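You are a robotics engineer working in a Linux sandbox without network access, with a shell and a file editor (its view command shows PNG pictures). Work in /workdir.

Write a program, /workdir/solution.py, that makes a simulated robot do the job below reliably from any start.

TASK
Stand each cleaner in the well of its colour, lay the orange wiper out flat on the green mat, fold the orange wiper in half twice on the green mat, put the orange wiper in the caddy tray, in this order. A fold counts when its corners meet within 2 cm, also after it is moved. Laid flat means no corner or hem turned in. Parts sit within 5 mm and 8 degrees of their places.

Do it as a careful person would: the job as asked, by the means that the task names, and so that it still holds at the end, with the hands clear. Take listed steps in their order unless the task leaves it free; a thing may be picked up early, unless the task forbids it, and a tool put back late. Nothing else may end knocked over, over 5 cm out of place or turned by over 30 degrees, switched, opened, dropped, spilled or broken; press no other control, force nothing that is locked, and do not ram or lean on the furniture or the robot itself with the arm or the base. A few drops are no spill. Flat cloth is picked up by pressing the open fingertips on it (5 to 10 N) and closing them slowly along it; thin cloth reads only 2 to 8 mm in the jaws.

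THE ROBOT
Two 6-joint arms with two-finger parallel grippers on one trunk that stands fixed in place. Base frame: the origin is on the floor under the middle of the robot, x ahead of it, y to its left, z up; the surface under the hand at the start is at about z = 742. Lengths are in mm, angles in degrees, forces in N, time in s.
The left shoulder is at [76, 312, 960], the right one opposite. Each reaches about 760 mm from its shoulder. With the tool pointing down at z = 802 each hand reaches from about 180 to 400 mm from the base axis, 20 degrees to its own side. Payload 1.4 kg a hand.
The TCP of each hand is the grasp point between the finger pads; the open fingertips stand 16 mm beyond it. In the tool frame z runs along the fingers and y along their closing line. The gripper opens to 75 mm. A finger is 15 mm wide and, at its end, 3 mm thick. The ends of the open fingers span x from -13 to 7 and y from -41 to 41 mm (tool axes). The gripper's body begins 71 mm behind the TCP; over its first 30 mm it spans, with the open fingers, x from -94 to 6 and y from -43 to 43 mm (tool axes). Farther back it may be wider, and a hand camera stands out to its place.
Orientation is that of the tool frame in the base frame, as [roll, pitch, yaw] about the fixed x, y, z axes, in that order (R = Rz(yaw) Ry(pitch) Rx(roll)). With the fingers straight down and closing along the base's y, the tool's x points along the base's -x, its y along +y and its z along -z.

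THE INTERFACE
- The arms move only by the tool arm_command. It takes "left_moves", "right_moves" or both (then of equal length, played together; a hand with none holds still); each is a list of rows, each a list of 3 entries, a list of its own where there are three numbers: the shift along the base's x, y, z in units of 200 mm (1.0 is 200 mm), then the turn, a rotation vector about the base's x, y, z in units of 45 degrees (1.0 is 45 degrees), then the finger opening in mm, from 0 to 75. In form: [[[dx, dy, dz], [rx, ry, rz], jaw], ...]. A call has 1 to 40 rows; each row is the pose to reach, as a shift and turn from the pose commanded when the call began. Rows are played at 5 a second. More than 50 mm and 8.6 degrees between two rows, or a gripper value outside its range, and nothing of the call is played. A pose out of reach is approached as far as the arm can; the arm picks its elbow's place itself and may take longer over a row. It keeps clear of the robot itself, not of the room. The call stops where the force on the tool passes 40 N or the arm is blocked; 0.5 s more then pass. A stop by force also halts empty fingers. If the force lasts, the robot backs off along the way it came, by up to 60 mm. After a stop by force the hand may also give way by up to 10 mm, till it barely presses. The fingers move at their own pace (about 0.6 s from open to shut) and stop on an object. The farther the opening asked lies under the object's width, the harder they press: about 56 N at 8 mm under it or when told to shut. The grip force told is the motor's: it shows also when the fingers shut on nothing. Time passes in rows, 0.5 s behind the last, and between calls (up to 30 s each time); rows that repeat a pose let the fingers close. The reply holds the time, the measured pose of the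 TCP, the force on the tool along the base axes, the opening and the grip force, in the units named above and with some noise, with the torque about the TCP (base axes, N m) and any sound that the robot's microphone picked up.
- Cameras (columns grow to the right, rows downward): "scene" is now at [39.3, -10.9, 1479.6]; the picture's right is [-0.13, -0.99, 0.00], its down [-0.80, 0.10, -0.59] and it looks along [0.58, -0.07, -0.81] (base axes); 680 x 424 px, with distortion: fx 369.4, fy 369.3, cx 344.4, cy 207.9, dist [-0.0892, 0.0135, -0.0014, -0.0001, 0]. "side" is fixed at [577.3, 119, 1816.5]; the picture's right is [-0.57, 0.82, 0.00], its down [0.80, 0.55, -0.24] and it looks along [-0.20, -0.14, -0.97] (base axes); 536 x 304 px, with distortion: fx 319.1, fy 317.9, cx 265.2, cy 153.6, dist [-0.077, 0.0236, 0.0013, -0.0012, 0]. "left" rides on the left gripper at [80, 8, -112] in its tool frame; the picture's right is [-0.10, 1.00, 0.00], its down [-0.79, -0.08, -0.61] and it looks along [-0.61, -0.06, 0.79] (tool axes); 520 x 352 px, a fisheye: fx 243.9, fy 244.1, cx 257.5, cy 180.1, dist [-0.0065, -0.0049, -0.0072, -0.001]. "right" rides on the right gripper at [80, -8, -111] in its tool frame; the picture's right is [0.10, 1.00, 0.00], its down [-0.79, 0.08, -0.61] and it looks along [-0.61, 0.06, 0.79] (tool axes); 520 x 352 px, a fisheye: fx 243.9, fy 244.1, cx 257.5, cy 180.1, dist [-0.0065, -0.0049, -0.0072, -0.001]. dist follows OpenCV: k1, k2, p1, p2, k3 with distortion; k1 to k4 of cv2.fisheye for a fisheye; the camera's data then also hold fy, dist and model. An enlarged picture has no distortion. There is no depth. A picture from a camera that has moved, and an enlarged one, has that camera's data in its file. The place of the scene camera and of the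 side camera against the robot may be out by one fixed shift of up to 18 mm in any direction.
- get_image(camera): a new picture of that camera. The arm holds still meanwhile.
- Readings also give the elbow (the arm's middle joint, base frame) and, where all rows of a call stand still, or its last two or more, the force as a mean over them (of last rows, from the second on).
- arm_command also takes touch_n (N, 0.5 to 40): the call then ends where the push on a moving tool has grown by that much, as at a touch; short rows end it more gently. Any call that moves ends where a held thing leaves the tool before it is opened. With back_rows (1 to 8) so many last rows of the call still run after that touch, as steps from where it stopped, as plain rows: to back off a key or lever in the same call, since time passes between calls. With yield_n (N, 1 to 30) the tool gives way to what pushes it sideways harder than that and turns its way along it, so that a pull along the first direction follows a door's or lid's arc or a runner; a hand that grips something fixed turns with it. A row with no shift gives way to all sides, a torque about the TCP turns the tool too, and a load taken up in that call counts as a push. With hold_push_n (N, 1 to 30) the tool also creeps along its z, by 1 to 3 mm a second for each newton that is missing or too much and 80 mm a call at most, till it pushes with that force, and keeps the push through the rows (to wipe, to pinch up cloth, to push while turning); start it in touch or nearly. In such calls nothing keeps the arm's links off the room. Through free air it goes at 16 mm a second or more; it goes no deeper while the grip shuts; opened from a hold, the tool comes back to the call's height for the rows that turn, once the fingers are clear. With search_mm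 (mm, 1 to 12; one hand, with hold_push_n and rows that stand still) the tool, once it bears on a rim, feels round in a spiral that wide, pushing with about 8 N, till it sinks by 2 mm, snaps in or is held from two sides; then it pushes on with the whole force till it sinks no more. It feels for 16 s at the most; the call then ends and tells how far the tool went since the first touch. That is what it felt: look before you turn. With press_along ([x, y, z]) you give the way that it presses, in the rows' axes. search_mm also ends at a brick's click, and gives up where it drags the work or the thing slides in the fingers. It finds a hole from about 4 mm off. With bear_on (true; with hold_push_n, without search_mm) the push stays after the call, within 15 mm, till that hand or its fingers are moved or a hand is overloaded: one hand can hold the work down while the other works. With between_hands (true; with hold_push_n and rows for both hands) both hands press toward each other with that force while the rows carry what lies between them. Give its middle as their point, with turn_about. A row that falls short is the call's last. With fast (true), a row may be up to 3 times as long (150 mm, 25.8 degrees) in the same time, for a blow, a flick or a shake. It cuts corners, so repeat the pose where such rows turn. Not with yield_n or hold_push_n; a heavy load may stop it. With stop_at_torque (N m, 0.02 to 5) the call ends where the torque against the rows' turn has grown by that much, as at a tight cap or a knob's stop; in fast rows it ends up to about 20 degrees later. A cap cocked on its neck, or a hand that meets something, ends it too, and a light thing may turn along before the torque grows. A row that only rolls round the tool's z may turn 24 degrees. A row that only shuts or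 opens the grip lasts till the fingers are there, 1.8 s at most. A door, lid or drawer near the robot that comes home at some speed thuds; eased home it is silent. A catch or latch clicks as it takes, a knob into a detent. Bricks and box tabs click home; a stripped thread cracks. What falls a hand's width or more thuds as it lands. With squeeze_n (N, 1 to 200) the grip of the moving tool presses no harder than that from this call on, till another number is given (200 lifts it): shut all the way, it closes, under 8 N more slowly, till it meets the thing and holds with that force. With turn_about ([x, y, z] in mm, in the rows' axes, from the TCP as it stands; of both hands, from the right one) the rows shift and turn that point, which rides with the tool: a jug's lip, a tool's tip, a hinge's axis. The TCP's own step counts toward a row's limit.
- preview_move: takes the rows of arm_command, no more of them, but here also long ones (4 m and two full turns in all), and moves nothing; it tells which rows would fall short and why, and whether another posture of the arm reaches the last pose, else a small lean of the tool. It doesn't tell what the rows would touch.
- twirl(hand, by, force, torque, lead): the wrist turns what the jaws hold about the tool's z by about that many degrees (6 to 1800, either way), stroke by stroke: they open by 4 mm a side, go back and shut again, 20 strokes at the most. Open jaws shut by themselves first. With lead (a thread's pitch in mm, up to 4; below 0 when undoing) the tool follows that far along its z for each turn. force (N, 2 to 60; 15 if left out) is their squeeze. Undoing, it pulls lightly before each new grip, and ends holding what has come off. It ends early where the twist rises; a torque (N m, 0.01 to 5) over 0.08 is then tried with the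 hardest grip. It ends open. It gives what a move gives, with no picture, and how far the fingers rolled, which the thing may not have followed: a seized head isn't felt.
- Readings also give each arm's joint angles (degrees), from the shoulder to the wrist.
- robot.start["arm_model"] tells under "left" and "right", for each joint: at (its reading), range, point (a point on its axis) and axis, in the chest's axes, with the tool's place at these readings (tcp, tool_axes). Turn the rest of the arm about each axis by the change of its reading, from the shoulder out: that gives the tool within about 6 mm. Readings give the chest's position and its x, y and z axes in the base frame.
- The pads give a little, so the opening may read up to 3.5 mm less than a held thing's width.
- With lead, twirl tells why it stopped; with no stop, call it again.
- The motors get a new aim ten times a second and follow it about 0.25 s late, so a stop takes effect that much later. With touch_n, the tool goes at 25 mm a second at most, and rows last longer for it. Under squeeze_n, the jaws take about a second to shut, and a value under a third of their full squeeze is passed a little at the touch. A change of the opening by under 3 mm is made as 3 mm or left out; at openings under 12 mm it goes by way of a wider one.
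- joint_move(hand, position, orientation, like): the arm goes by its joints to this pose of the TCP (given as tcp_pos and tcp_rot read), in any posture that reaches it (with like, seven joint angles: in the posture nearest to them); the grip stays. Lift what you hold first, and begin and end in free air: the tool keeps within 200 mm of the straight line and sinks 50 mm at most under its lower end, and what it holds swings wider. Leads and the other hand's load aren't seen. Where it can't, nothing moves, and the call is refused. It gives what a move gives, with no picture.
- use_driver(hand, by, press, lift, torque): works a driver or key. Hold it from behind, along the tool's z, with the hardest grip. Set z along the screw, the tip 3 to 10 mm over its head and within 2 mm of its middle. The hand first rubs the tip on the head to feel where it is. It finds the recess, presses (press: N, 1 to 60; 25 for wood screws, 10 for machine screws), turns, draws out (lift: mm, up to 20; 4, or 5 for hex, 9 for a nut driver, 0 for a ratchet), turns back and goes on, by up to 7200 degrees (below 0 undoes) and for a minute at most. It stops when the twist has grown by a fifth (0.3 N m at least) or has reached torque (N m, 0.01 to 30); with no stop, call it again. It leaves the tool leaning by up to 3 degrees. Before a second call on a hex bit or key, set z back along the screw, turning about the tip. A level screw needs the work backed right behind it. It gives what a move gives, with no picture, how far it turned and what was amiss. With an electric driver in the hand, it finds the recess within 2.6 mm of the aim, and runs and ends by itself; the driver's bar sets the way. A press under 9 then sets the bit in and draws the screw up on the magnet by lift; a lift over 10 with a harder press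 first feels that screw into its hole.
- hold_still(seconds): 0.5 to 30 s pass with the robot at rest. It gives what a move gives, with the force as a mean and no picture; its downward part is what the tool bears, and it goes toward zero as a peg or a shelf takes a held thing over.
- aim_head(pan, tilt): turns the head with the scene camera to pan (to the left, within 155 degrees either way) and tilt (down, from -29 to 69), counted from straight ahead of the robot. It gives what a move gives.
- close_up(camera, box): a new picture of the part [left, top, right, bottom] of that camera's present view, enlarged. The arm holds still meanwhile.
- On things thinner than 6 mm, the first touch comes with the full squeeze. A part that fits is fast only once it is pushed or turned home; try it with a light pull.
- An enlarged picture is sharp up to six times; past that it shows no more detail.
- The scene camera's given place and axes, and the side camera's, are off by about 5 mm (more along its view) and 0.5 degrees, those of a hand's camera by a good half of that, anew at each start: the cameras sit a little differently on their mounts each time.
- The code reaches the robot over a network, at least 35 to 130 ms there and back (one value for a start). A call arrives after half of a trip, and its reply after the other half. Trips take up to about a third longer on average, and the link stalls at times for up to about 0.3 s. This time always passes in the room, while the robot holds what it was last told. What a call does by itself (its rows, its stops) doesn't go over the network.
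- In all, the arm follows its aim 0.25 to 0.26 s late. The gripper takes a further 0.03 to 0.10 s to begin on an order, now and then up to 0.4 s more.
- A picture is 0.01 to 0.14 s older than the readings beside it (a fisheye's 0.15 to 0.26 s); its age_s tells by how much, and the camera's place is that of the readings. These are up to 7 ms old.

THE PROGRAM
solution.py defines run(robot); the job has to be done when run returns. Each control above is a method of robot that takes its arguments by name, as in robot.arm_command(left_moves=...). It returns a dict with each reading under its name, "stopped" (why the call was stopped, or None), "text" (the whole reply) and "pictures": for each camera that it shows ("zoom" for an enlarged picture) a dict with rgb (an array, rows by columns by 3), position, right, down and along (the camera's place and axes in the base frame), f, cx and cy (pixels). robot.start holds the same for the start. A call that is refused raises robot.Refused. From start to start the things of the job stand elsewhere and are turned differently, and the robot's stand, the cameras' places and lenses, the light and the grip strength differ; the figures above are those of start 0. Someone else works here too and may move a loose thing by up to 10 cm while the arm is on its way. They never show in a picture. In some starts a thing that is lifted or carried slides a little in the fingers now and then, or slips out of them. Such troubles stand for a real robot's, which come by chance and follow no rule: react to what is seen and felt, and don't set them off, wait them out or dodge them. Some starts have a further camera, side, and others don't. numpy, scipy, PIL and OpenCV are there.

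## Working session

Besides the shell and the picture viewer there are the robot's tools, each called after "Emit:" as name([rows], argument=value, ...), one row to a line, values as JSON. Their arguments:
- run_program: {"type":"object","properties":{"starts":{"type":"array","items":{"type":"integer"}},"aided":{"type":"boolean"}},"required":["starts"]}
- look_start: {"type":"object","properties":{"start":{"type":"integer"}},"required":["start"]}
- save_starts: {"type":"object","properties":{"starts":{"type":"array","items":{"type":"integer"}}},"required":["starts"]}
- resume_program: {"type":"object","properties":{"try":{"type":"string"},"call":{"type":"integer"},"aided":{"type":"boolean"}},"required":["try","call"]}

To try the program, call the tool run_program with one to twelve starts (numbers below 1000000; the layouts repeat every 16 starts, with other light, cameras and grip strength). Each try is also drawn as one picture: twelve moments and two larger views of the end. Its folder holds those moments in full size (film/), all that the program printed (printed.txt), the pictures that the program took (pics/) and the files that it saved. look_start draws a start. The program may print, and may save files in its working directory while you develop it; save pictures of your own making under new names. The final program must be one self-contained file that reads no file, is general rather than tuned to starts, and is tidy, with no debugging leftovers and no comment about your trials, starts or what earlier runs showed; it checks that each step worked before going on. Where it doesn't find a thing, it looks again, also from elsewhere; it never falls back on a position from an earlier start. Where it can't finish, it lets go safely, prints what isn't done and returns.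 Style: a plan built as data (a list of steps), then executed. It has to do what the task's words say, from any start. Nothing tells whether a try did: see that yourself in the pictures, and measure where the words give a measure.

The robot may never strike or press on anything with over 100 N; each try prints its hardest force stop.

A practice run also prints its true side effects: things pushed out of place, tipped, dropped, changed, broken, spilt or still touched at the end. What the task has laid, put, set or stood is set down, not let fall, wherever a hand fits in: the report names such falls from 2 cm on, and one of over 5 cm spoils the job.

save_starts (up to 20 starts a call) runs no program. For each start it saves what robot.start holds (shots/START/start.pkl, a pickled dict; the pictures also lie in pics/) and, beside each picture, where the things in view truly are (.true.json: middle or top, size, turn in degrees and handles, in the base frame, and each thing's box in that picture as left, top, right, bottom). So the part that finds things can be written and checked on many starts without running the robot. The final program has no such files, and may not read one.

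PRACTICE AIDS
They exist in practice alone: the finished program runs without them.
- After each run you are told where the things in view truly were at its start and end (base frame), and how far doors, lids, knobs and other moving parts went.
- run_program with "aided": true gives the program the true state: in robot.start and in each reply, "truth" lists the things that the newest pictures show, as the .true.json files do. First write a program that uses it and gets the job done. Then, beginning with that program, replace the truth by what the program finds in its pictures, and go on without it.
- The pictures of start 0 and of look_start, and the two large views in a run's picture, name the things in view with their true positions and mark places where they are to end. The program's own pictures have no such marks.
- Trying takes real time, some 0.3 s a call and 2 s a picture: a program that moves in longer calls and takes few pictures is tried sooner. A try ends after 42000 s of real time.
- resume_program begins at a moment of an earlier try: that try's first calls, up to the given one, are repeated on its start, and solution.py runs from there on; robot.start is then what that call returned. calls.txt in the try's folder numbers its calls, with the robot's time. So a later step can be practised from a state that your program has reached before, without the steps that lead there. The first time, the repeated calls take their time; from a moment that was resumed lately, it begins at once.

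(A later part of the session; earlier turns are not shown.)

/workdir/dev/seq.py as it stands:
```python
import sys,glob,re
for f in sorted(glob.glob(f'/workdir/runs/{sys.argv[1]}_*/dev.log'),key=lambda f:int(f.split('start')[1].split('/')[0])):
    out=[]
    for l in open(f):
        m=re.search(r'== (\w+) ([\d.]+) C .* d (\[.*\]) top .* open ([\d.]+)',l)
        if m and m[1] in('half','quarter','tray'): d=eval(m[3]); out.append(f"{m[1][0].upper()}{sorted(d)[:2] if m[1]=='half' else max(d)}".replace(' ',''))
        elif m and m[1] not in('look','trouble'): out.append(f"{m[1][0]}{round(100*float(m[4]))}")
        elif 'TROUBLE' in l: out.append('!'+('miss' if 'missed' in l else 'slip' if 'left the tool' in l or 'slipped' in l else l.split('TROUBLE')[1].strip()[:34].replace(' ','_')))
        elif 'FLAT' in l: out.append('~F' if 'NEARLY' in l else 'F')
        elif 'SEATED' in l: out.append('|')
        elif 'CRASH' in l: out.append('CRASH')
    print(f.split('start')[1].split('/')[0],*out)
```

```bash
cd /workdir && cat src/60_cloth.py src/70_spread.py | grep -v '#dev$'
```

```text
# ---------------------------------------------------------------- the wiper

# How to set the open fingertips down to either side of a spot. The hand's azimuth may be off by about play, or by a
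# whole period. With sweep 0 the fingers meet at the spot; with 1 or -1 the one to the left or right stays where it
# is, and the other, lowered by a roll of the hand, comes to it.
Hold = namedtuple("Hold", "spot azimuth play opening sweep period roll", defaults=(56, 0, 180, 0))
Stance = namedtuple("Stance", "pose opening shift")


def wiper_in(picture):
    """The wiper's pixels, without the dim glow that it casts on a hand."""
    orange, brightness = mask_of(picture, "orange"), picture.rgb.max(axis=-1)
    return orange & (brightness > 0.35 * np.median(np.append(brightness[orange], 0)))


class Outline:
    """The wiper's outline on the table, anticlockwise, a point every 2 mm."""

    def __init__(self, picture):
        cloth = largest(wiper_in(picture))
        points = picture.places(outline(cloth), MAT_Z + 3)
        if len(points) < 40:
            raise Trouble("the wiper is not to be seen")
        points = ndimage.gaussian_filter1d(points, 1.0, axis=0, mode="wrap")
        if cv2.contourArea(np.float32(points), True) < 0:
            points = points[::-1]
        closed = np.vstack([points, points[:1]])
        walked = np.cumsum(vec(0, length(np.diff(closed, axis=0))))
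        steps = np.arange(0, walked[-1], 2.0)
        self.points = np.stack([np.interp(steps, walked, closed[:, k]) for k in (0, 1)], axis=-1)
        self.share = cv2.contourArea(np.float32(self.points)) / WIPER_SIZE ** 2
        self.middle = self.points.mean(axis=0)
        self.bend = self.turning(15)
        self.plain = self.plainness(picture, ndimage.binary_erosion(cloth))

    def __getitem__(self, k):
        return self.points[k % len(self.points)]

    def turning(self, span):
        """By how many degrees the outline turns at each of its points."""
        k = np.arange(len(self.points))
        return wrap(heading(self[k + span] - self[k]) - heading(self[k] - self[k - span]))

    def plainness(self, picture, cloth):
        """From 0 to 1 for each point: a hem on the mat has the wiper's plain colour, a fold has lights and shades."""
        k = np.arange(len(self.points))
        band = self.points + np.multiply.outer(np.arange(2.5, 20, 1.5), leftward(unit(self[k + 3] - self[k - 3])))
        plain = np.median(picture.rgb[cloth], axis=0)
        shade = length(cv2.GaussianBlur((picture.rgb - plain) * cloth[..., None], (0, 0), 1.2)) / length(plain)
        return np.interp(sample(shade, picture.pixels(at_height(band, MAT_Z + 3))).max(axis=0), (0.05, 0.13), (1, 0))

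    def inward(self, k):
        return unit(leftward(unit(self[k + 18] - self[k]) - unit(self[k - 18] - self[k])))

    def corners(self):
        """The places where the outline comes to a point, each with how far it is from a clean right angle."""
        peaks = (self.bend == ndimage.maximum_filter1d(self.bend, 25, mode="wrap")) & (self.bend > 45)
        flaw = 0.6 * abs(self.bend - 90) + 0.7 * np.maximum(65 - self.turning(5), 0)
        return [(k, flaw[k]) for k in np.flatnonzero(peaks)]

    def straight_from(self, k, way):
        """The far end of the nearly straight stretch that runs from point k one way, and its worth."""
        best = (-np.inf, k)
        for count in range(40, 175):
            end = (k + way * count) % len(self.points)
            chord = self[end] - self[k]
            bulge = abs((self[k + way * np.arange(count)] - self[k]) @ leftward(unit(chord))).max()
            if length(chord) > WIPER_SIZE + 12 or bulge > 36:
                break
            best = max(best, (length(chord) - 4 * bulge + 0.6 * min(self.bend[end], 90), end))
        return best[::-1]

    def quad(self, ahead):
        """Where the lines along its four sides meet, seen toward ahead: near right, far right, far left, near left."""
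        yaw = ahead + wrap(cv2.minAreaRect(np.float32(self.points))[2] - ahead, 90)
        normals = toward(yaw + vec(180, 270, 0, 90))
        out = self.points @ normals.T
        nearest, lines = np.argmax(out - out.max(axis=0), axis=1), []
        for side, normal in enumerate(normals):
            points = self.points[nearest == side]
            along = points @ leftward(normal)
            points = points[abs(along - (along.max() + along.min()) / 2) < 0.42 * np.ptp(along) + 1]
            way, point = cv2.fitLine(np.float32(points), cv2.DIST_L1, 0, 0.01, 0.01).reshape(2, 2)
            normal = leftward(way) if abs(way @ normal) < 0.5 else normal
            lines.append(vec(normal, -normal @ point))
        meets = np.cross(lines, np.roll(lines, -1, axis=0))
        return meets[:, :2] / meets[:, 2:]

    def ends(self, ahead):
        """Its points that stand out farthest toward the corners of its quad."""
        corners = self.quad(ahead)
        outward = unit(corners - np.roll(corners, 1, axis=0)) + unit(corners - np.roll(corners, -1, axis=0))
        return np.argmax(self.points @ outward.T, axis=0)

    def nearest(self, place):
        return self.points[np.argmin(length(self.points - place[..., None, :]), axis=-1)]


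class Wiper:
    """Seeing, pinching and carrying the orange wiper."""

    def __init__(self, bench):
        self.bench, self.rig = bench, bench.rig

    def outline(self):
        area = at_height(self.bench.on_mat(vec(-215, -215, 260, 260), vec(-380, 260, -380, 260)), MAT_Z)
        picture = self.rig.look_at("scene", area)
        return Outline(picture)

    def stance(self, hand, hold, walls=()):
        """The way, nearest to the one wished for, to set both fingertips on the table; or None."""
        turns, tips = (grid.ravel() for grid in np.meshgrid(np.arange(-180, 180, 5.0), np.arange(-35, 36, 5.0)))
        off = wrap(turns, hold.period)
        ahead = toward(hold.azimuth + off)
        rots = turn(at_height(hold.roll * (hold.sweep or 1) * ahead, 0)) @ tool(hold.azimuth + turns, tips)
        shifts = at_height(hold.opening / 2 * hold.sweep * leftward(ahead), 0)
        poses = tip_pose(at_height(hold.spot, MAT_Z + 2), rots)
        room = np.min([self.rig.arms[hand].room(shifted(poses, shift)) for shift in (0, shifts + 26 * UP, 26 * UP)], axis=0)
        cost = (abs(off) * 10 / hold.play + 1.5 * np.maximum(abs(off) - hold.play, 0) + 0.5 * abs(tips)
                + 0.1 * abs(wrap(hold.azimuth + turns) + 45 * SIDE[hand]) + 3 * np.maximum(min(14, 2 + hold.play) - room, 0))
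        body = np.vstack([gripper_points(hold.opening) + [0, side * hold.opening / 4, 0] for side in {hold.sweep, -hold.sweep}])
        halfway = self.bench.cheapest(hand, shifted(poses, shifts / 2), np.where(room > 4, cost, np.inf), body, walls)
        if halfway is None:
            return None
        shift = at_height(tip_of(halfway)[:2] - hold.spot, 0)
        return Stance(shifted(halfway, -shift), hold.opening, 2 * shift)

    def stances(self, holds):
        walls, found, limbs = walls_between({hand: hold.spot for hand, hold in holds.items()}), {}, []
        for hand in sorted(holds, key=lambda hand: -holds[hand].spot[0]):
            found[hand] = self.stance(hand, holds[hand], walls[hand] + limbs)
            if not found[hand]:
                raise Trouble("the wiper lies where the hands have no room")
            pose, _, shift = found[hand]
            limbs = [Link(start - lift, end - lift, radius) for lift in (0 * UP, shift + 30 * UP)
                     for start, end, radius in self.rig.arms[hand].limbs(shifted(pose, lift))]
        return found

    def hover(self, stances, height=13):
        """Bring the fingertips to rest just above their spots."""
        self.bench.travel({hand: shifted(stance.pose, (height + 13) * UP) for hand, stance in stances.items()},
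                          {hand: stance.opening for hand, stance in stances.items()})
        self.rig.settle({hand: shifted(stance.pose, height * UP) for hand, stance in stances.items()})

    def bear(self, tracks, force, jaws=None):
        """Play rows while the hands press on the table; tell whether a fold that gave way ended them early."""
        stopped = self.rig.play(tracks, jaws, hold_push_n=force, press_along=[0, 0, -1])
        if stopped and "left the tool" not in stopped:
            raise Trouble(f"a hand has met something: {stopped}")
        return bool(stopped)

    def press(self, hands, force, rows=8):
        for count in (rows, 3, 3, 3):
            self.bear({hand: [self.rig.reading(hand)] * count for hand in hands}, force)
            if all(self.rig.state[hand + "_ft_force"][2] > force / 2 for hand in hands):
                return

    def rub(self, shifts, force=2, opening=None):
        """Move the hands along the table while they press on it."""
        shares = np.linspace(0, 1, 3 + int(max(map(length, shifts.values())) / 7))[1:]
        self.bear({hand: [shifted(self.rig.reading(hand), vec(share * shift, 0)) for share in shares]
                   for hand, shift in shifts.items()}, force, opening and dict.fromkeys(shifts, shares * opening))

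    def slide(self, goals, force=2):
        """Rub the fingertips to their goals; the soft arms stay behind at first."""
        for _ in range(3):
            misses = {hand: goal - self.rig.tip(hand)[:2] for hand, goal in goals.items()}
            if max(map(length, misses.values())) > 3:
                self.rub({hand: miss + 2 * unit(miss) for hand, miss in misses.items()}, force)

    def raise_hands(self, hands, height=30):
        self.rig.try_move({hand: shifted(self.rig.pose(hand), height * UP) for hand in hands}, step=15)

    def pinch(self, stances, height=13):
        self.hover(stances, height)
        return self.nip(stances)

    def nip(self, stances):
        """Press the open fingertips on the cloth, shut them and lift a little; tell whether all have cloth."""
        rig = self.rig
        self.press(stances, 8, 7)
        for hand in stances:
            rig.arms[hand].lower(0.4 * np.clip(rig.tip(hand)[2] - MAT_Z - 3, -6, 6))
        for _ in range(4):
            jaws = {hand: vec(np.linspace(max(rig.width(hand), 7), 7, 7), 0, 0, 0) for hand in stances}
            tracks = {hand: [shifted(rig.reading(hand), stance.shift * (jaws[hand][0] - jaw) / stance.opening)
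                             for jaw in jaws[hand]] for hand, stance in stances.items()}
            if not self.bear(tracks, 8, jaws):
                break
        self.raise_hands(stances)
        return self.holds(stances)

    def holds(self, hands=HANDS):
        return all(self.rig.jaw[hand] == 0 and self.rig.width(hand) > 0.5 for hand in hands)

    def lead(self, legs, step=30, stiffness=(0, 0, 0)):
        """Lead the hands along; each leg tells for each of them where its fingertips are to be and its wished turn."""
        rig = self.rig
        routes = {hand: [rig.pose(hand)] for hand in legs[0]}
        for start, end in zip([{hand: Pose(rig.tip(hand), rig.pose(hand).rot) for hand in routes}] + legs, legs):
            count = 1 + int(max(max(length(end[hand].pos - start[hand].pos) / 70,
                                    length(turn_between(start[hand].rot, end[hand].rot)) / 20) for hand in routes))
            for share in np.arange(1, count + 1) / count:
                wishes = {hand: between(start[hand], end[hand], share) for hand in routes}
                walls, limbs = walls_between({hand: wish.pos for hand, wish in wishes.items()}), []
                for hand in sorted(routes, key=lambda hand: -wishes[hand].pos[0]):
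                    pose = self.bench.aloft(hand, *wishes[hand], walls=walls[hand] + limbs, opening=rig.jaw[hand] + 4,
                                            after=routes[hand][-1], stiffness=stiffness)
                    routes[hand].append(shifted(pose, rig.jaw[hand] / 2 * abs(pose.rot[2, 1]) * UP))
                    limbs = rig.arms[hand].limbs(pose)
        rig.move({hand: route[1:] for hand, route in routes.items()}, step)

    def let_go(self, hands=HANDS):
        """Bring what the hands hold down to the mat, open them and draw them aside."""
        rig, bench = self.rig, self.bench
        laden = [hand for hand in hands if self.holds([hand])]
        if laden:
            middle = np.mean([rig.tip(hand) for hand in laden], axis=0)
            shift = (np.clip(middle[:2], bench.mat - 70, bench.mat + 70) - middle[:2]) * (middle[2] > MAT_Z + 60)
            with contextlib.suppress(Trouble):
                self.lead([{hand: Pose(at_height(rig.tip(hand)[:2] + shift, z), rig.pose(hand).rot) for hand in laden}
                           for z in (middle[2], MAT_Z + 20)])
        rig.stand({hand: [max(rig.jaw[hand], opening) for opening in (20, 40)] for hand in hands})
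        bench.park(*sorted(hands, key=lambda hand: rig.tip(hand)[0]))


class Spreader(Wiper):
    """Opening the crumpled wiper and laying it out flat."""

    HEM = (0, 2.5, 1.5)  # a held hem bends over the fingertips, but buckles if the hand leans or swivels
    INSET = 22  # a hem is held this far from its corners

    def __init__(self, bench):
        super().__init__(bench)
        self.last_held = []  # where the hands have left it
        self.shares = [0.0]  # how open it lay before each move since the last drag
        self.mishaps, self.top_only = 0, False
        self.laid, self.stroked = False, 0
        self.wear = 0  # how often it has been pinched when nearly flat; each pinch leaves a crease

    def target(self):
        """The place on the mat for the flat wiper, where both hands can work on it."""
        y = self.bench.mat[1]
        return vec(np.interp(y, (-245, -150), (384, 392)), np.clip(-110, y - 25, y + 33))

    def drag(self, shape):
        """Lift the wiper by one end and draw it across the mat, so that a corner trails behind."""
        rig, (_, y) = self.rig, self.bench.mat
        free = (np.min([length(shape.points - place) for place in self.last_held], axis=0) if self.last_held
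                else length(shape.points - shape.middle) - 0.5 * np.maximum(shape.points[:, 0] - shape.middle[0], 0))
        k = np.argmax(free + 0.3 * np.clip(shape.bend, 0, 90) - 2 * np.maximum(215 - shape.points[:, 0], 0)
                      - 2 * np.maximum(shape.points[:, 1] - y - 170, 0))
        hold = Hold(shape[k] + (45 if shape.turning(5)[k] > 50 else 22) * shape.inward(k), heading(shape.inward(k)) - 90, 60)
        if not self.pinch(self.stances({"right": hold})):
            self.last_held = [hold.spot]
            raise Trouble("the fingers have missed the wiper")
        way = 1 if len(self.last_held) == 1 and self.last_held[0][1] < y - 200 else -1
        lane = y - 75 + (np.clip(-130 - y, 0, 80) if way < 0 else 0)
        path = [at_height(rig.tip("right"), 950)] + [vec(345, lane + way * along, MAT_Z + height) for along, height in
                                                     ((-245, 420), (-135, 365), (232, 40), (245, 18))]
        legs = [{"right": Pose(tip, tool(azimuth_of(rig.pose("right")), 0))} for tip in path]
        self.lead(legs[:2], 36)
        self.lead(legs[2:], 36)
        self.last_held = [rig.tip("right")[:2]]
        self.let_go(["right"])

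    def hold_at(self, shape, k, end, way):
        """How to take, at point k, the stretch of the outline that runs from there one way to another point."""
        square, play, bend = heading(shape[end] - shape[k]) + 90 * way, 10 if shape.share > 0.62 else 25, shape.bend[k]
        along = min(self.INSET, max(32, length(shape[end] - shape[k]) / 2 - 65))
        k += way * (int(along / 2) if bend > 40 else 12 if bend < -10 else 0)
        inward = square + np.clip(wrap(heading(shape[k + 16 * way] - shape[k]) + 90 * way - square), -play, play)
        if self.top_only and bend < 115:
            return Hold(shape[k] + 34 * toward(inward), inward - 90, 25, 52, sweep=1)
        spot = shape[k] + 14 * toward(inward)
        return Hold(spot + [np.clip(240 - spot[0], 0, 16), 0], inward - 90, play, 52, sweep=1, roll=3)

    def hems(self, shape):
        """Stretches of the outline that may be one hem, as worth, first point, last point and way; the best first."""
        def freedom(k):
            return min([240] + [length(shape[k] - place) for place in self.last_held])

        def plain(k, end, way):
            return np.take(shape.plain, k + way * np.arange(way * (end - k) % len(shape.plain) + 1), mode="wrap").mean()

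        found = []
        for (k, flaw), way in itertools.product(shape.corners(), (1, -1)):
            end, worth = shape.straight_from(k, way)
            skew = abs(wrap(heading(shape[end] - shape[k]) - 90, 180))
            found.append((0.25 * worth + 0.12 * freedom(k) + 0.08 * freedom(end) + 0.25 * min(freedom(k) + freedom(end) - 200, 0)
                          + 70 * plain(k, end, way) + 20 * plain(k - 20, k + 20, 1) - flaw - 0.15 * skew, k, end, way))
        if shape.share > 0.62:
            ends = shape.ends(0)
            sides = shape[np.roll(ends, -1)] - shape[ends]
            for k, end, side, opposite in zip(ends, np.roll(ends, -1), sides, np.roll(sides, 2, axis=0)):
                found.append((length(side - opposite) / 2 - 0.2 * abs(wrap(heading(side) + 90))
                              + 0.5 * min(max(freedom(k), freedom(end)), 180), k, end, 1))
        return sorted(found, reverse=True)

    def pair(self, shape):
        """Stances at both ends of a hem that the hands can get at squarely, or None."""
        best = 45, None
        for worth, k, end, way in self.hems(shape):
            holds = dict(zip(HANDS, sorted([self.hold_at(shape, k, end, way), self.hold_at(shape, end, k, -way)],
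                                           key=lambda hold: -hold.spot @ toward(115))))
            left, span = holds["left"], holds["right"].spot - holds["left"].spot
            way = 1 if toward(left.azimuth) @ span > 0 else -1
            holds["left"] = left._replace(azimuth=left.azimuth + 90 - 90 * way, sweep=way, period=360)
            if worth > best[0] and length(span) > 95:
                with contextlib.suppress(Trouble):
                    stances = self.stances(holds)
                    worth -= sum(0.6 * max(abs(wrap(azimuth_of(stances[hand].pose) - hold.azimuth, hold.period)) - hold.play, 0)
                                 for hand, hold in holds.items())
                    if worth > best[0]:
                        best = worth, stances
        return best[1]

    def stretch(self):
        """Draw the hands apart till the cloth between them is taut; tell how far apart they are then."""
        rig = self.rig
        for rows in (8, 20, 20):
            before = rig.tip("right")
            rig.stand({"right": [0] * rows}, hold_push_n=3, press_along=unit(at_height(before - rig.tip("left"), 0)).tolist())
            gap = length(rig.tip("right") - rig.tip("left"))
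            if not self.holds():
                raise Trouble("the wiper has slipped out of the fingers")
            if length(rig.tip("right") - before) < 2.2 * rows or gap > 380:
                break
        return gap

    def lay(self, stances):
        """Take the wiper up with both hands, let it hang open and draw it onto the mat, away from the robot."""
        rig, target = self.rig, self.target()
        if not self.pinch(stances):
            raise Trouble("the fingers have missed the wiper")
        span = rig.tip("left") - rig.tip("right")
        azimuths = {hand: azimuth_of(rig.pose(hand)) + wrap(90 - heading(span)) for hand in HANDS}
        leans = {hand: lean_of(rig.pose(hand)) for hand in HANDS}
        square = {"left": -88, "right": 88 if azimuths["right"] > -10 else -88}

        def leg(x, height, tilt=0, over=0.7):
            """A hand that gripped askew has to be askew the other way when the wiper has turned over."""
            y = target[1] + max(132 - self.INSET - gap / 2, 0)
            skews = {hand: over * np.clip(wrap(azimuths[hand] - 90, 180), -30, 30) for hand in HANDS}
            return {hand: Pose(vec(x, y + SIDE[hand] * gap / 2, MAT_Z + height),
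                               turn([0, tilt, 0]) @ tool(square[hand] - skews[hand], leans[hand]))
                    for hand in HANDS}

        def drop():
            return np.hypot(258, max(304 - 2 * self.INSET - gap, 0))

        gap = length(span) - 3
        self.lead([{hand: Pose(at_height(rig.tip(hand), MAT_Z + 120), rig.pose(hand).rot) for hand in HANDS},
                   leg(330, drop() + 40, over=0)], 36, self.HEM)
        if gap < WIPER_SIZE - 16 - 2 * self.INSET:
            gap = self.stretch() - 5
        end = target[0] + (108 if gap < 280 else 60)
        self.lead([leg(205, drop() + 15, over=0)], 25, self.HEM)
        rig.wait(0.8)
        self.lead([leg(250, drop() - 15, over=0), leg(end - 14, 45, 10), leg(end, 14, 5)], 26, self.HEM)
        self.last_held = [rig.tip(hand)[:2] for hand in HANDS]
        self.leave_hem(lambda ahead, *more: leg(end + ahead, *more))
        uncurled = self.uncurl()
        self.bench.park(*HANDS)
        self.laid, self.stroked = uncurled or self.wear > 9, 0

    def leave_hem(self, leg):
        """Let the pinched hem spring up and push it open; the right hand takes it anew as it stands."""
        self.rig.stand(dict.fromkeys(HANDS, [12, 24]))
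        self.lead([leg(18, 11)], 10)
        self.rig.stand({"right": [16, 8, 0, 0]})
        self.lead([{**leg(46, height, -8), "right": leg(18, 11)["right"]} for height in (6, 50)], 10)

    def uncurl(self):
        """The pinch has creased the hem, so that it would curl up. Bend it the other way, and smooth it outward."""
        rig = self.rig
        spot, rot = rig.tip("right")[:2], rig.pose("right").rot

        def leg(back, height, tilt):
            slant = 18 * (back > 0)
            return {"right": Pose(at_height(spot - back * toward(-slant), MAT_Z + height),
                                  turn(-slant * back / 50 * UP) @ turn([0, tilt, 0]) @ rot)}

        held = self.holds(["right"])
        if held:
            self.lead([leg(16, 28, 0), leg(46, 48, 10), leg(76, 42, 22), leg(100, 8, 32)], 20, self.HEM)
            self.lead([leg(84, 32, 20), leg(60, 44, 10), leg(30, 38, 8), leg(-4, 16, 8)], 20, self.HEM)
        rig.stand({"right": [12, 24]})
        self.lead([leg(-28, 8, -8), leg(-28, 50, -8)], 10)
        return held

    def strokes(self, shape):
        """A hand, its stance and its run-up for each blunt corner of a nearly flat wiper.

        A corner that is turned in lies on top at the far hem, where it can be stroked open, but below at the near one.
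        The far right corner is left alone: it would stay bent, and it is the one that ends uppermost."""
        corners, found = shape.quad(0), []
        near, far = (((11, 18), (7, 60)), ((0, 0), (11, 60)), ((0, 0), (0, 0)))[min(self.stroked, 2)]
        for corner, (least, most), hands in zip(corners, (near, (0, 0), far, near), (HANDS[::-1], HANDS[::-1], HANDS, HANDS)):
            gaps, diagonal = length(shape.points - corner), unit(corners.mean(axis=0) - corner)
            inward = unit(shape.points[gaps < gaps.min() + 2].mean(axis=0) - corner + max(25 - gaps.min(), 0) * diagonal)
            hold = Hold(corner + 31 * inward, heading(inward) - 90, 12, 74, sweep=1, roll=-1.5)
            if self.laid and least < gaps.min() < most and shape.share > 0.86:
                found += [(hand, stance, vec(max(2 * gaps.min() - 40, 0) * inward, 0))
                          for hand in hands if (stance := self.stance(hand, hold))][:1]
        return found

    def stroke(self, hand, stance, run_up):
        """Hold the wiper down with one finger, and smooth a corner outward with the other."""
        rig = self.rig
        self.hover({hand: Stance(shifted(stance.pose, 0.86 * stance.shift + run_up), 10, 0)}, 16)
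        self.press([hand], 5)
        shares = np.minimum(np.arange(1, 11) / 8, 1)
        self.bear({hand: [shifted(rig.reading(hand), -0.86 * share * stance.shift) for share in shares]}, 5,
                  {hand: 10 + shares * (stance.opening - 10)})
        rig.try_move({hand: [shifted(rig.pose(hand), shift) for shift in (6 * UP, 6 * UP - run_up, 45 * UP - run_up)]}, 10)
        self.bench.park(hand)

    def is_flat(self, shape=None):
        shape = shape or self.outline()
        corners = shape.quad(0)
        hems = np.roll(corners, -1, axis=0) - corners
        flaw = max(300 * (0.99 - shape.share), *length(shape.nearest(corners) - corners) + [0, 3, 2, 0])
        return (self.laid and flaw < min(9.5 + self.wear, 18)
                and abs(heading(hems[0] - hems[2])) < 15 and abs(shape.points - self.bench.mat).max() < MAT_SIZE / 2 + 25
                and not self.strokes(shape))

    def open_up(self, shape):
        """Make one move that brings the wiper nearer to lying flat."""
        strokes = self.strokes(shape)
        self.stroked += 1
        if strokes:
            for stroke in strokes:
                self.stroke(*stroke)
            return
        # A finger that comes from outside takes all layers. Where the wiper lies double, or where that got no
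        # farther, both fingers come down on the top layer.
        stuck = not self.top_only and shape.share < min(self.shares[-1] + 0.05, 0.82)
        self.top_only = len(self.last_held) == 2 and (stuck or 0.42 < shape.share < 0.56)
        patience = 3 if shape.share < 0.42 else 20
        stalled = len(self.shares) > patience and shape.share < self.shares[-patience] + 0.05
        stances = self.last_held and not stalled and self.mishaps < (5 if shape.share > 0.7 else 2) and self.pair(shape)
        self.mishaps, self.laid = self.mishaps + 1, False
        if stances:
            self.lay(stances)
        else:
            self.drag(shape)
            self.shares = []
        self.shares.append(shape.share)
        self.wear += shape.share > 0.87
        self.mishaps = 0

    def spread(self):
        for _ in range(12):
            shape = self.outline()
            if self.is_flat(shape):
                return
            self.open_up(shape)
```

```bash
cd /workdir/dev && ls ../runs | sed 's/_start.*//' | uniq -c | awk '$1>=6{printf "%s(%s) ",$2,$1}'; echo; for r in 100 102 107; do python seq.py $r | sed -E 's/( ![a-z_:,]+)\1+/\1*/g' | cut -c1-330; done
```

```text
008(12) 009(6) 010(6) 012(12) 013(12) 015(6) 016(12) 017(12) 042(12) 049(12) 050(12) 055(12) 057(12) 058(12) 059(12) 071(12) 081(12) 084(12) 094(12) 098(12) 099(12) 100(12) 101(8) 102(12) 107(12) 
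184 | d35 l61 l88 s88 l83 l98 F H[2,3] s28 Q17 d26 !miss d20 d56 l82 l97 F !miss l97 l98 s99 l85 l96 s95 l94 CRASH
185 | d29 l45 l78 l97 F !miss l94 l98 F H[6,8] s28 Q23 T21
186 | d49 l63 l89 s89 l90 !miss l98 s98 l98 F !miss l95 s95 l91 !miss l97 F !miss l96 l99 s98 F H[12,18] l53 CRASH
187 | d39 !a_move_ended_early:_the_left_hand_ l44 l81 l96 l98 s99 F H[3,8] s27 Q17 T12
188 | d28 d33 l57 l42 l46 l43 l78 l96 s96 l98 s98 F H[4,6] s28 Q8 T8
189 | d46 l62 l88 l99 s99 l90 l98 s98 F H[9,15] s28 Q17 T10
190 !the_alcohol_bottle_does_not_go_int | d30 l57 l65 l70 l54 l79 l96 s97 l98 s98 F H[8,17] l85 l97 s97 l98 s98 F !miss l98 l97 F !miss !time_limit
191 | d27 d33 l85 l98 s97 F H[3,17] s29 Q9 T11
192 | d29 l33 l42 l75 l69 l85 l98 s98 l94 l98 s98 F H[6,6] l84 l98 F H[28,35] l47 l49 l66 CRASH
193 | d25 d44 l63 l98 l98 s98 l99 F H[4,6] s29 Q10 T9
194 !the_swab_tube_has_been_moved*
195 | d30 l67 l84 l86 l83 l83 l78 !slip l33 d43 l58 l96 s96 F !miss l96 l93 s94 l96 CRASH
196 | d23 d30 l45 l79 l95 l94 s94 !miss l88 l95 l96 l98 l99 l96 F H[4,11] s28 Q13 T11
197 | d37 l43 l62 l70 l98 s98 F H[2,7] s29 Q12 l30 l33 d30 d39 l53 l44 l73 l90 s93 s95 l80 l82 l95 s95 l97 s97 s96 l98 l89 l99 s99 F H[7,21] s28 Q17 T17
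198 | d36 l44 l50 l71 l98 F H[6,7] s29 Q12 T13
199 | d42 l39 l62 l88 l91 l88 l89 l87 l90 l93 l97 l90 l90 l89 s88 l89 s89 l95 l89 l86 l90 l88 s88 l90 l97 l90 l88 l97 l88 l88 l91 l88 l90 CRASH
200 | d31 l84 l98 s98 F H[2,4] s28 Q14 d25 d37 l43 l48 l85 l96 s98 s98 l96 l97 s96 F H[8,18] s28 Q26 d20 d25 l35 l34 d24 l34 l34 l33 l33 l32 l33 l33 l32 d45 l62 l74 l95 CRASH
201 !slip !a_cleaner_is_not_to_be_seen,_or_no*
202 | d37 d45 l46 l53 l67 l66 l76 l82 l93 l91 !miss l91 s93 s93 l96 s96 F H[5,16] s29 Q9 T9
203 | d35 !miss d48 l76 l98 F H[7,14] s27 Q12 T17
204 | d26 !miss d31 l47 l60 l93 l96 l98 F !miss l99 F H[2,11] s28 Q20 T18
205 | d41 l63 l99 F H[6,6] s29 Q12 T6
206 | d31 d46 !miss l54 l79 l98 s98 F H[7,13] s27 Q19 T21
207 | d25 d28 l73 l98 s98 l99 F !miss l98 F !miss l98 F H[2,5] s29 Q12 T9
208 | d27 d35 l45 l84 l97 F H[6,7] s29 Q10 T9
209 !slip !the_well_of_the_contact_cleaner_ca !slip | d28 d37 l76 l97 F H[3,7] s29 Q9 T9
210 | d38 l86 l97 l100 l100 s100 F H[3,5] s28 Q17 T12
211 | d28 l45 l65 l91 s91 l98 F H[5,9] s29 Q15 T13
212 | d25 d39 l80 l95 l98 l99 F H[12,14] s28 Q17 T16
213 | d35 d51 l62 l99 s99 l99 F H[3,5] s29 Q17 T10
214 !slip* | d37 d39 l54 l61 l73 l92 l94 l96 l95 F !miss l97 l98 F H[2,4] s29 Q17 T14
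215 | d56 d40 l81 !miss* d38 l49 l72 l87 l92 l91 l87 l88 l96 s96 l89 l96 s97 l88 l88 l87 l92 l89 l91 s97 F H[3,11] s29 Q28 T24
216 !slip !a_cleaner_is_not_to_be_seen,_or_no*
217 | d38 l48 l59 l76 l75 l70 l73 l68 l71 l68 l72 l69 l80 l81 l74 l78 l71 l78 l86 s89 l83 l85 s89 s89 l96 l96 l94 l94 s98 s97 F H[5,23] s28 Q37 T32
218 | d39 l67 l98 F H[3,5] s29 Q13 T9
219 !slip | d28 l49 !miss l41 l32 d23 d42 l44 l75 l82 l97 F H[9,11] s26 Q27 T21
```

```bash
cd /workdir && cat dev/expH.py; grep -n "def DIST" -A12 dev/devtools.py | cut -c1-260; grep -n "^def " dev/devtools.py | cut -c1-120; for s in 215 219 214 217 213; do grep -E "quarter" runs/107_start$s/dev.log | cut -c1-230; done
```

```text
def SIDE2(w, tag):
    for h in HANDS:
        t = w.rig.tip(h); SHOT(w.rig.look_at(h, [[t[0] + dx, t[1] + 10 * SIDE[h], z] for dx in (-45, 45) for z in (742, 765)]), h[0] + tag)
    LOG('>', tag, [(w.rig.tip(h)[[0, 2]].round().astype(int).tolist(), (min(TC(w.bench), key=lambda c: length(c - w.rig.tip(h))) - at_height(w.rig.tip(h), 743))[[0, 2]].round().astype(int).tolist()) for h in HANDS])

class X(Folder):
    variant = 0
    def leave_hem(self, leg):
        rig = self.rig
        rig.play({hand: [shifted(rig.reading(hand), vec(-9 * (hand == 'left'), 0, 0) * share) for share in (0.6, 1, 1)] for hand in HANDS}, dict(left=[12, 24, 30], right=[12, 24, 24]))
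        rig.settle({hand: shifted(rig.pose(hand), (MAT_Z + 10 - rig.tip(hand)[2]) * UP) for hand in HANDS})
        SIDE2(self, 'open')
        self.lead([{**leg(18, 9, 5), 'right': leg(18, 11)['right']}], 10)
        SIDE2(self, 'on')
        self.rig.stand({"right": [16, 8, 0, 0]})
        self.lead([{**leg(46, height, -8), "right": leg(18, 11)["right"]} for height in (6, 50)], 10)

def run2(robot):
    rig, bench, _ = restore(robot, f'/workdir/runs/102_start{START}'); w = X(bench)
    w.last_held = [vec(500, 10), vec(500, -230)]; w.shares = [0.9]
    for k in range(10):
        shape = w.outline(); w.is_flat(shape); w.laid = False; w.variant = k // 2
        attempt(lambda: w.open_up(shape)) or w.let_go()
    w.is_flat()
35:def DIST(tag, bench):
36-    t = TRUTH('orange wiper')
37-    if not t: return
38-    c = TC(bench); LOG(tag, 'C', c.round().astype(int).tolist(), 'd', [int(length(c[i] - c[j])) for i, j in ((0, 1), (1, 2), (2, 3), (3, 0), (0, 2), (1, 3))], 'top', t['top_z'], 'open', str(t['lies_open']))
39-def SEEN(w, picture, shape):
40-    tag = _DEV.pop('tag', 'look')
41-    SHOT(picture, tag, marks=TC(w.bench) if TRUTH('orange wiper') else [], extra=dict(border=shape.points, mat=w.bench.mat, yaw=w.bench.mat_yaw))
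42-    DIST(f'== {tag} {shape.share:.3f}', w.bench)
43-def PEEK(w, tag, hand): SHOT(w.rig.look(hand), tag); DIST(tag, w.bench); HAND(hand)
44-def ARCH(w, tag, a, u):
45-    SHOT(w.rig.look('right'), tag, extra=dict(a=a, u=u)); HAND('right', tag)
46-    if TRUTH('orange wiper'): LOG('   rel', ((TC(w.bench) - w.rig.tip('right')) @ np.array([vec(u, 0), vec(leftward(u), 0), UP]).T).round().astype(int).tolist(), 'top', _DEV['top'])
47-def FLAPS(w, a, u):
8:def LOG(*a):
12:def TRUTH(name):
14:def CLOTH(tag=''):
18:def HAND(h, tag=''):
21:def SHOT(pic, tag, marks=(), lines=(), extra=None):
33:def TAG(t): _DEV['tag'] = t
34:def TC(bench): return np.array(TRUTH('orange wiper')['own_corners']) + vec(bench.mat - TRUTH('green mat')['top'][:2],
35:def DIST(tag, bench):
39:def SEEN(w, picture, shape):
43:def PEEK(w, tag, hand): SHOT(w.rig.look(hand), tag); DIST(tag, w.bench); HAND(hand)
44:def ARCH(w, tag, a, u):
47:def FLAPS(w, a, u):
49:def EDGE(): return 3 + 3 * (START % 2)
50:def LIMIT(w):
52:def _plain(x):
57:def KEEP(name, data): _pickle.dump(_plain(data), open(name + '.pkl', 'wb'))
60:def _devcall(self, control, **k):
71:def MARK(spots):
74:def ERR(bench, cleaner, rod):
78:def DEPTH(): return 44
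79:def JAWS(w, tag):
82:def ALONG(shape=None):
86:def _devplay(self, tracks, jaws=None, **options):
94:def CORNERS(w, place, u):
96:def JAWS(w, tag):
98:def SPLAY(): return 8 * (START % 2)
99:def CURTAIN(w, tag):
104:def BEGIN(step):
109:def SEEN(w, picture, shape):
118:def VIEW(w, tag, place=None): SHOT(w.rig.look_at('scene', at_height((vec(350, w.bench.mat[1]) if place is None else 
120:def ZOOM(w, tag, hand, place): SHOT(w.rig.look_at(hand, [at_height(place + 55 * toward(a), z) for a in range(0, 360,
139:def SIDEON(w, tag):
144:def SIDEON(w, tag):
154:def print(*a, **k):
[731 t1547] == quarter 0.251 C [[267, -16, 764], [277, -22, 744], [272, -16, 743], [271, -22, 771]] d [23, 7, 28, 10, 21, 27] top 771.0 open 0.27
[732 t1547] quarter? [143.9 151.4 151.6 148. ] [2.8 1.5 5.5 7. ] [-1.6 -0.7]
[474 t961] == quarter 0.247 C [[255, 77, 743], [260, 80, 747], [246, 65, 743], [245, 82, 765]] d [7, 20, 27, 24, 15, 23] top 765.0 open 0.27
[475 t961] quarter? [147.7 154.2 153.7 140.1] [ 5.7  0.7 16.6  1.5] [1.6 2.8]
[562 t1107] == quarter 0.246 C [[258, -18, 759], [264, -21, 743], [263, -20, 745], [256, -25, 754]] d [17, 2, 12, 8, 15, 14] top 771.0 open 0.26
[563 t1107] quarter? [146.9 155.3 148.9 140.2] [ 5.4  1.4 10.5  3.4] [3.5 0.9]
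[917 t1972] == quarter 0.248 C [[279, -46, 750], [268, -70, 745], [261, -43, 760], [287, -64, 743]] d [26, 31, 37, 20, 20, 20] top 767.0 open 0.27
[918 t1972] quarter? [145.6 157.2 153.7 138.6] [ 3.2  1.3 15.6  0.3] [1.7 1.2]
[305 t524] == quarter 0.254 C [[274, -24, 743], [275, -28, 743], [276, -19, 757], [276, -16, 755]] d [4, 16, 3, 14, 15, 17] top 759.0 open 0.26
[306 t524] quarter? [152.4 149.5 147.8 148.9] [7.7 0.9 2.6 3.1] [5.8 5.2]
```

```bash
cd /workdir && cat src/20_rig.py | grep -v '#dev$'; sed -n 21,32p dev/devtools.py | cut -c1-250; sed -n 120p dev/devtools.py
```

```text
# ------------------------------------------------------- cameras and motion

class Picture:
    """A picture together with the place and lens of its camera."""

    def __init__(self, data):
        self.rgb = data["rgb"]
        self.pos = np.array(data["position"], float)
        axes = np.array([data["right"], data["down"], data["along"]], float).T
        self.rot = Rotation.from_matrix(axes).as_matrix()
        self.lens = np.array([[data["f"], 0, data["cx"]], [0, data.get("fy", data["f"]), data["cy"]], [0, 0, 1.0]])
        self.dist = np.array(data["dist"], float) if "dist" in data else np.zeros(5)
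        self.fisheye = data.get("model") == "fisheye"
        self.size = vec(self.rgb.shape[1], self.rgb.shape[0])

    def pixels(self, points):
        x, y, z = np.moveaxis((np.asarray(points, float) - self.pos) @ self.rot, -1, 0)
        if self.fisheye:
            off = np.maximum(np.hypot(x, y), 1e-9)
            angle = np.minimum(np.arctan2(off, z), 1.3)
            scale = angle * np.polyval(vec(self.dist[::-1], 1), angle ** 2) / off
            x, y = x * scale, y * scale
        else:
            k1, k2, p1, p2, k3 = self.dist
            x, y = x / np.maximum(z, 1e-3), y / np.maximum(z, 1e-3)
            r2 = x * x + y * y
            scale = np.polyval([k3, k2, k1, 1], np.minimum(r2, 2.5))
            x, y = (x * scale + 2 * p1 * x * y + p2 * (r2 + 2 * x * x),
                    y * scale + 2 * p2 * x * y + p1 * (r2 + 2 * y * y))
        return np.stack([x, y], axis=-1) * self.lens.diagonal()[:2] + self.lens[:2, 2]

    def rays(self, pixels):
        pixels = np.asarray(pixels, float)
        flat = pixels.reshape(-1, 1, 2)
        if not len(flat):
            return np.zeros((0, 3))
        if self.fisheye:
            plane = cv2.fisheye.undistortPoints(flat, self.lens, self.dist)
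        else:
            plane = cv2.undistortPointsIter(flat, self.lens, self.dist, None, None, (3, 20, 1e-6))
        return unit(at_height(plane.reshape(pixels.shape), 1.0)) @ self.rot.T

    def places(self, pixels, z):
        """Where the rays through these pixels come down to height z."""
        return strike(self.pos, self.rays(pixels), z)

    def inside(self, pixels, margin=0):
        return np.all((pixels >= margin) & (pixels <= self.size - 1 - margin), axis=-1)


def strike(origin, rays, z):
    return origin[:2] + rays[..., :2] * ((z - origin[2]) / np.minimum(rays[..., 2], -1e-3))[..., None]


def sample(image, pixels):
    """Interpolated values of an image at any array of pixel places."""
    if image.ndim == 3:
        return np.stack([sample(image[..., k], pixels) for k in range(image.shape[2])], axis=-1)
    return ndimage.map_coordinates(image, [pixels[..., 1], pixels[..., 0]], np.float32, order=1, mode="nearest")


class Rig:
    """The robot, with the corrections found for its arms and its scene camera."""

    def __init__(self, robot):
        self.robot = robot
        self.state = dict(robot.start)
        self.arms = {hand: Arm(hand) for hand in HANDS}
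        self.jaw = {hand: min(75.0, self.width(hand)) for hand in HANDS}
        self.scene_error = Pose(np.zeros(3), np.eye(3))
        self.lenses = dict(robot.start["pictures"])
        self.mounts = {hand: self.mount(hand, Picture(self.lenses[hand])) for hand in HANDS}

    def call(self, control, **arguments):
        try:
            reply = getattr(self.robot, control)(**arguments)
        except self.robot.Refused as refusal:
            raise Trouble(f"{control} was refused: {refusal}") from None
        self.state.update(reply)
        return reply

    def reading(self, hand):
        return Pose(vec(self.state[hand + "_tcp_pos"]),
                    Rotation.from_euler("xyz", self.state[hand + "_tcp_rot"], degrees=True).as_matrix())

    def pose(self, hand):
        return self.arms[hand].true(self.reading(hand))

    def tip(self, hand):
        return tip_of(self.pose(hand))

    def width(self, hand):
        return self.state[hand + "_width"]

    def mount(self, hand, picture):
        read = self.reading(hand)
        return Pose((picture.pos - read.pos) @ read.rot, read.rot.T @ picture.rot)

    def placed(self, camera, data):
        picture = Picture(data)
        if camera == "scene":
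            picture.pos, picture.rot = picture.pos + self.scene_error.pos, self.scene_error.rot @ picture.rot
        else:
            picture.pos, picture.rot = self.arms[camera].camera(self.reading(camera), self.mount(camera, picture))
        return picture

    def look(self, camera):
        self.lenses[camera] = self.call("get_image", camera=camera)["pictures"][camera]
        return self.placed(camera, self.lenses[camera])

    def view(self, camera):
        """The geometry of a camera's whole view as it is now, without a new picture."""
        picture = self.placed(camera, self.lenses[camera])
        if camera != "scene":
            picture.pos, picture.rot = self.arms[camera].camera(self.reading(camera), self.mounts[camera])
        return picture

    def look_at(self, camera, points):
        """An enlarged picture that takes in these points."""
        view = self.view(camera)
        pixels = np.clip(view.pixels(points).reshape(-1, 2), 0, view.size)
        middle = (pixels.min(axis=0) + pixels.max(axis=0)) / 2
        half = np.minimum(np.maximum(np.ptp(pixels, axis=0) / 2 + 2, view.size / 12), view.size / 2)
        middle = np.clip(middle, half, view.size - half)
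        box = [int(edge) for edge in vec(middle - half, middle + half)]
        return self.placed(camera, self.call("close_up", camera=camera, box=box)["pictures"]["zoom"])

    def wait(self, seconds):
        self.call("hold_still", seconds=seconds)

    def play(self, tracks, jaws=None, **options):
        """Play one reading a row for each hand in tracks; tell why the motion stopped, if it did."""
        count = len(next(iter(tracks.values())))
        openings = {hand: np.broadcast_to((jaws or {}).get(hand, self.jaw[hand]), count) for hand in tracks}
        origins, done = {hand: self.reading(hand) for hand in tracks}, 0
        while done < count:
            rows = {hand: np.array([[(pose.pos - origins[hand].pos) / 200, turn_between(origins[hand].rot, pose.rot) / 45]
                                    for pose in track[done:done + 40]]) for hand, track in tracks.items()}
            # A call holds 40 rows at most, and its turn is kept well under half a circle.
            take = min(np.argmax(np.append(length(part[:, 1]) > 2.2, True)) for part in rows.values())
            stopped = self.call("arm_command", **options, **{
                hand + "_moves": [row.tolist() + [float(jaw)] for row, jaw in zip(part[:take], openings[hand][done:])]
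                for hand, part in rows.items()})["stopped"]
            done += take
            origins = {hand: track[done - 1] for hand, track in tracks.items()}
            self.jaw.update({hand: float(openings[hand][done - 1]) for hand in tracks})
            if stopped:
                return stopped
            for hand, goal in origins.items():
                if "hold_push_n" not in options and length(self.reading(hand).pos - goal.pos) > 38:
                    return f"the {hand} hand fell short"
        return None

    def try_move(self, routes, step=44.0, jaws=None, **options):
        """Lead the hands through their waypoints together, at up to step mm a row; tell why they stopped early."""
        routes = {hand: [self.reading(hand)] + [self.arms[hand].told(pose) for pose in
                                                (route if isinstance(route, list) else [route])]
                  for hand, route in routes.items()}
        legs = np.max([[max(length(b.pos - a.pos) / step, length(turn_between(a.rot, b.rot)) / 7.4, 1e-3)
                        for a, b in zip(route, route[1:])] for route in routes.values()], axis=0)
        ends = np.cumsum(vec(0, legs))
        pace = np.ones(int(np.ceil(ends[-1])) + (1 if ends[-1] > 2 else 0))
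        pace[[0, -1]] = 0.5 if ends[-1] > 2 else 1.0
        marks = np.interp(np.cumsum(pace) / pace.sum() * ends[-1], ends, np.arange(len(ends)))
        leg = np.minimum(marks.astype(int), len(legs) - 1)
        tracks = {hand: [between(route[k], route[k + 1], mark - k) for k, mark in zip(leg, marks)]
                  for hand, route in routes.items()}
        return self.play(tracks, jaws, **options)

    def move(self, routes, step=44.0, jaws=None, **options):
        stopped = self.try_move(routes, step, jaws, **options)
        if stopped:
            raise Trouble(f"a move ended early: {stopped}")

    def nudge(self, hand, pose):
        """Make a short move and let the hand come to rest."""
        start, goal = self.reading(hand), self.arms[hand].told(pose)
        count = 1 + int(max(length(goal.pos - start.pos) / 8, length(turn_between(start.rot, goal.rot)) / 4))
        stopped = self.play({hand: [between(start, goal, (k + 1) / count) for k in range(count)] + [goal]})
        if stopped:
            raise Trouble(f"a move ended early: {stopped}")

    def settle(self, poses, within=1.5):
        """Correct the hands till they rest at these poses."""
        for _ in range(4):
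            if max(length(tip_of(pose) - self.tip(hand)) for hand, pose in poses.items()) < within:
                return
            self.move(poses, step=15)

    def stand(self, jaws, **options):
        """Play rows that stand still; jaws holds each hand's openings, one a row."""
        return self.play({hand: [self.reading(hand)] * len(row) for hand, row in jaws.items()}, jaws, **options)
def SHOT(pic, tag, marks=(), lines=(), extra=None):
    _os.makedirs('my', exist_ok=True); _DEV['pics'] += 1
    name = f"my/{_DEV['pics']:03d}_{tag}"
    im = np.ascontiguousarray(pic.rgb.copy())
    for l in lines:
        cv2.polylines(im, [np.int32(pic.pixels(l).round())], False, (0, 255, 255), 1)
    for m in marks:
        cv2.drawMarker(im, tuple(int(v) for v in pic.pixels(np.asarray(m, float)).round()), (0, 0, 255), cv2.MARKER_CROSS, 9, 1)
    _Image.fromarray(im).save(name + '.jpg', quality=88)
    rig = _DEV['rig']
    _pickle.dump(dict(pic={k: v for k, v in pic.__dict__.items() if k != 'rgb'}, png=cv2.imencode('.png', pic.rgb)[1], truth=dict(_DEV.get('truth', {})), n=_DEV['n'],
                      poses={h: tuple(rig.pose(h)) for h in HANDS}, widths={h: rig.width(h) for h in HANDS}, extra=_plain(extra)), open(name + '.pkl', 'wb'))
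def ZOOM(w, tag, hand, place): SHOT(w.rig.look_at(hand, [at_height(place + 55 * toward(a), z) for a in range(0, 360, 90) for z in (742, 765)]), tag, extra=dict(place=place, mat=w.bench.mat)); DIST(tag, w.bench)
```

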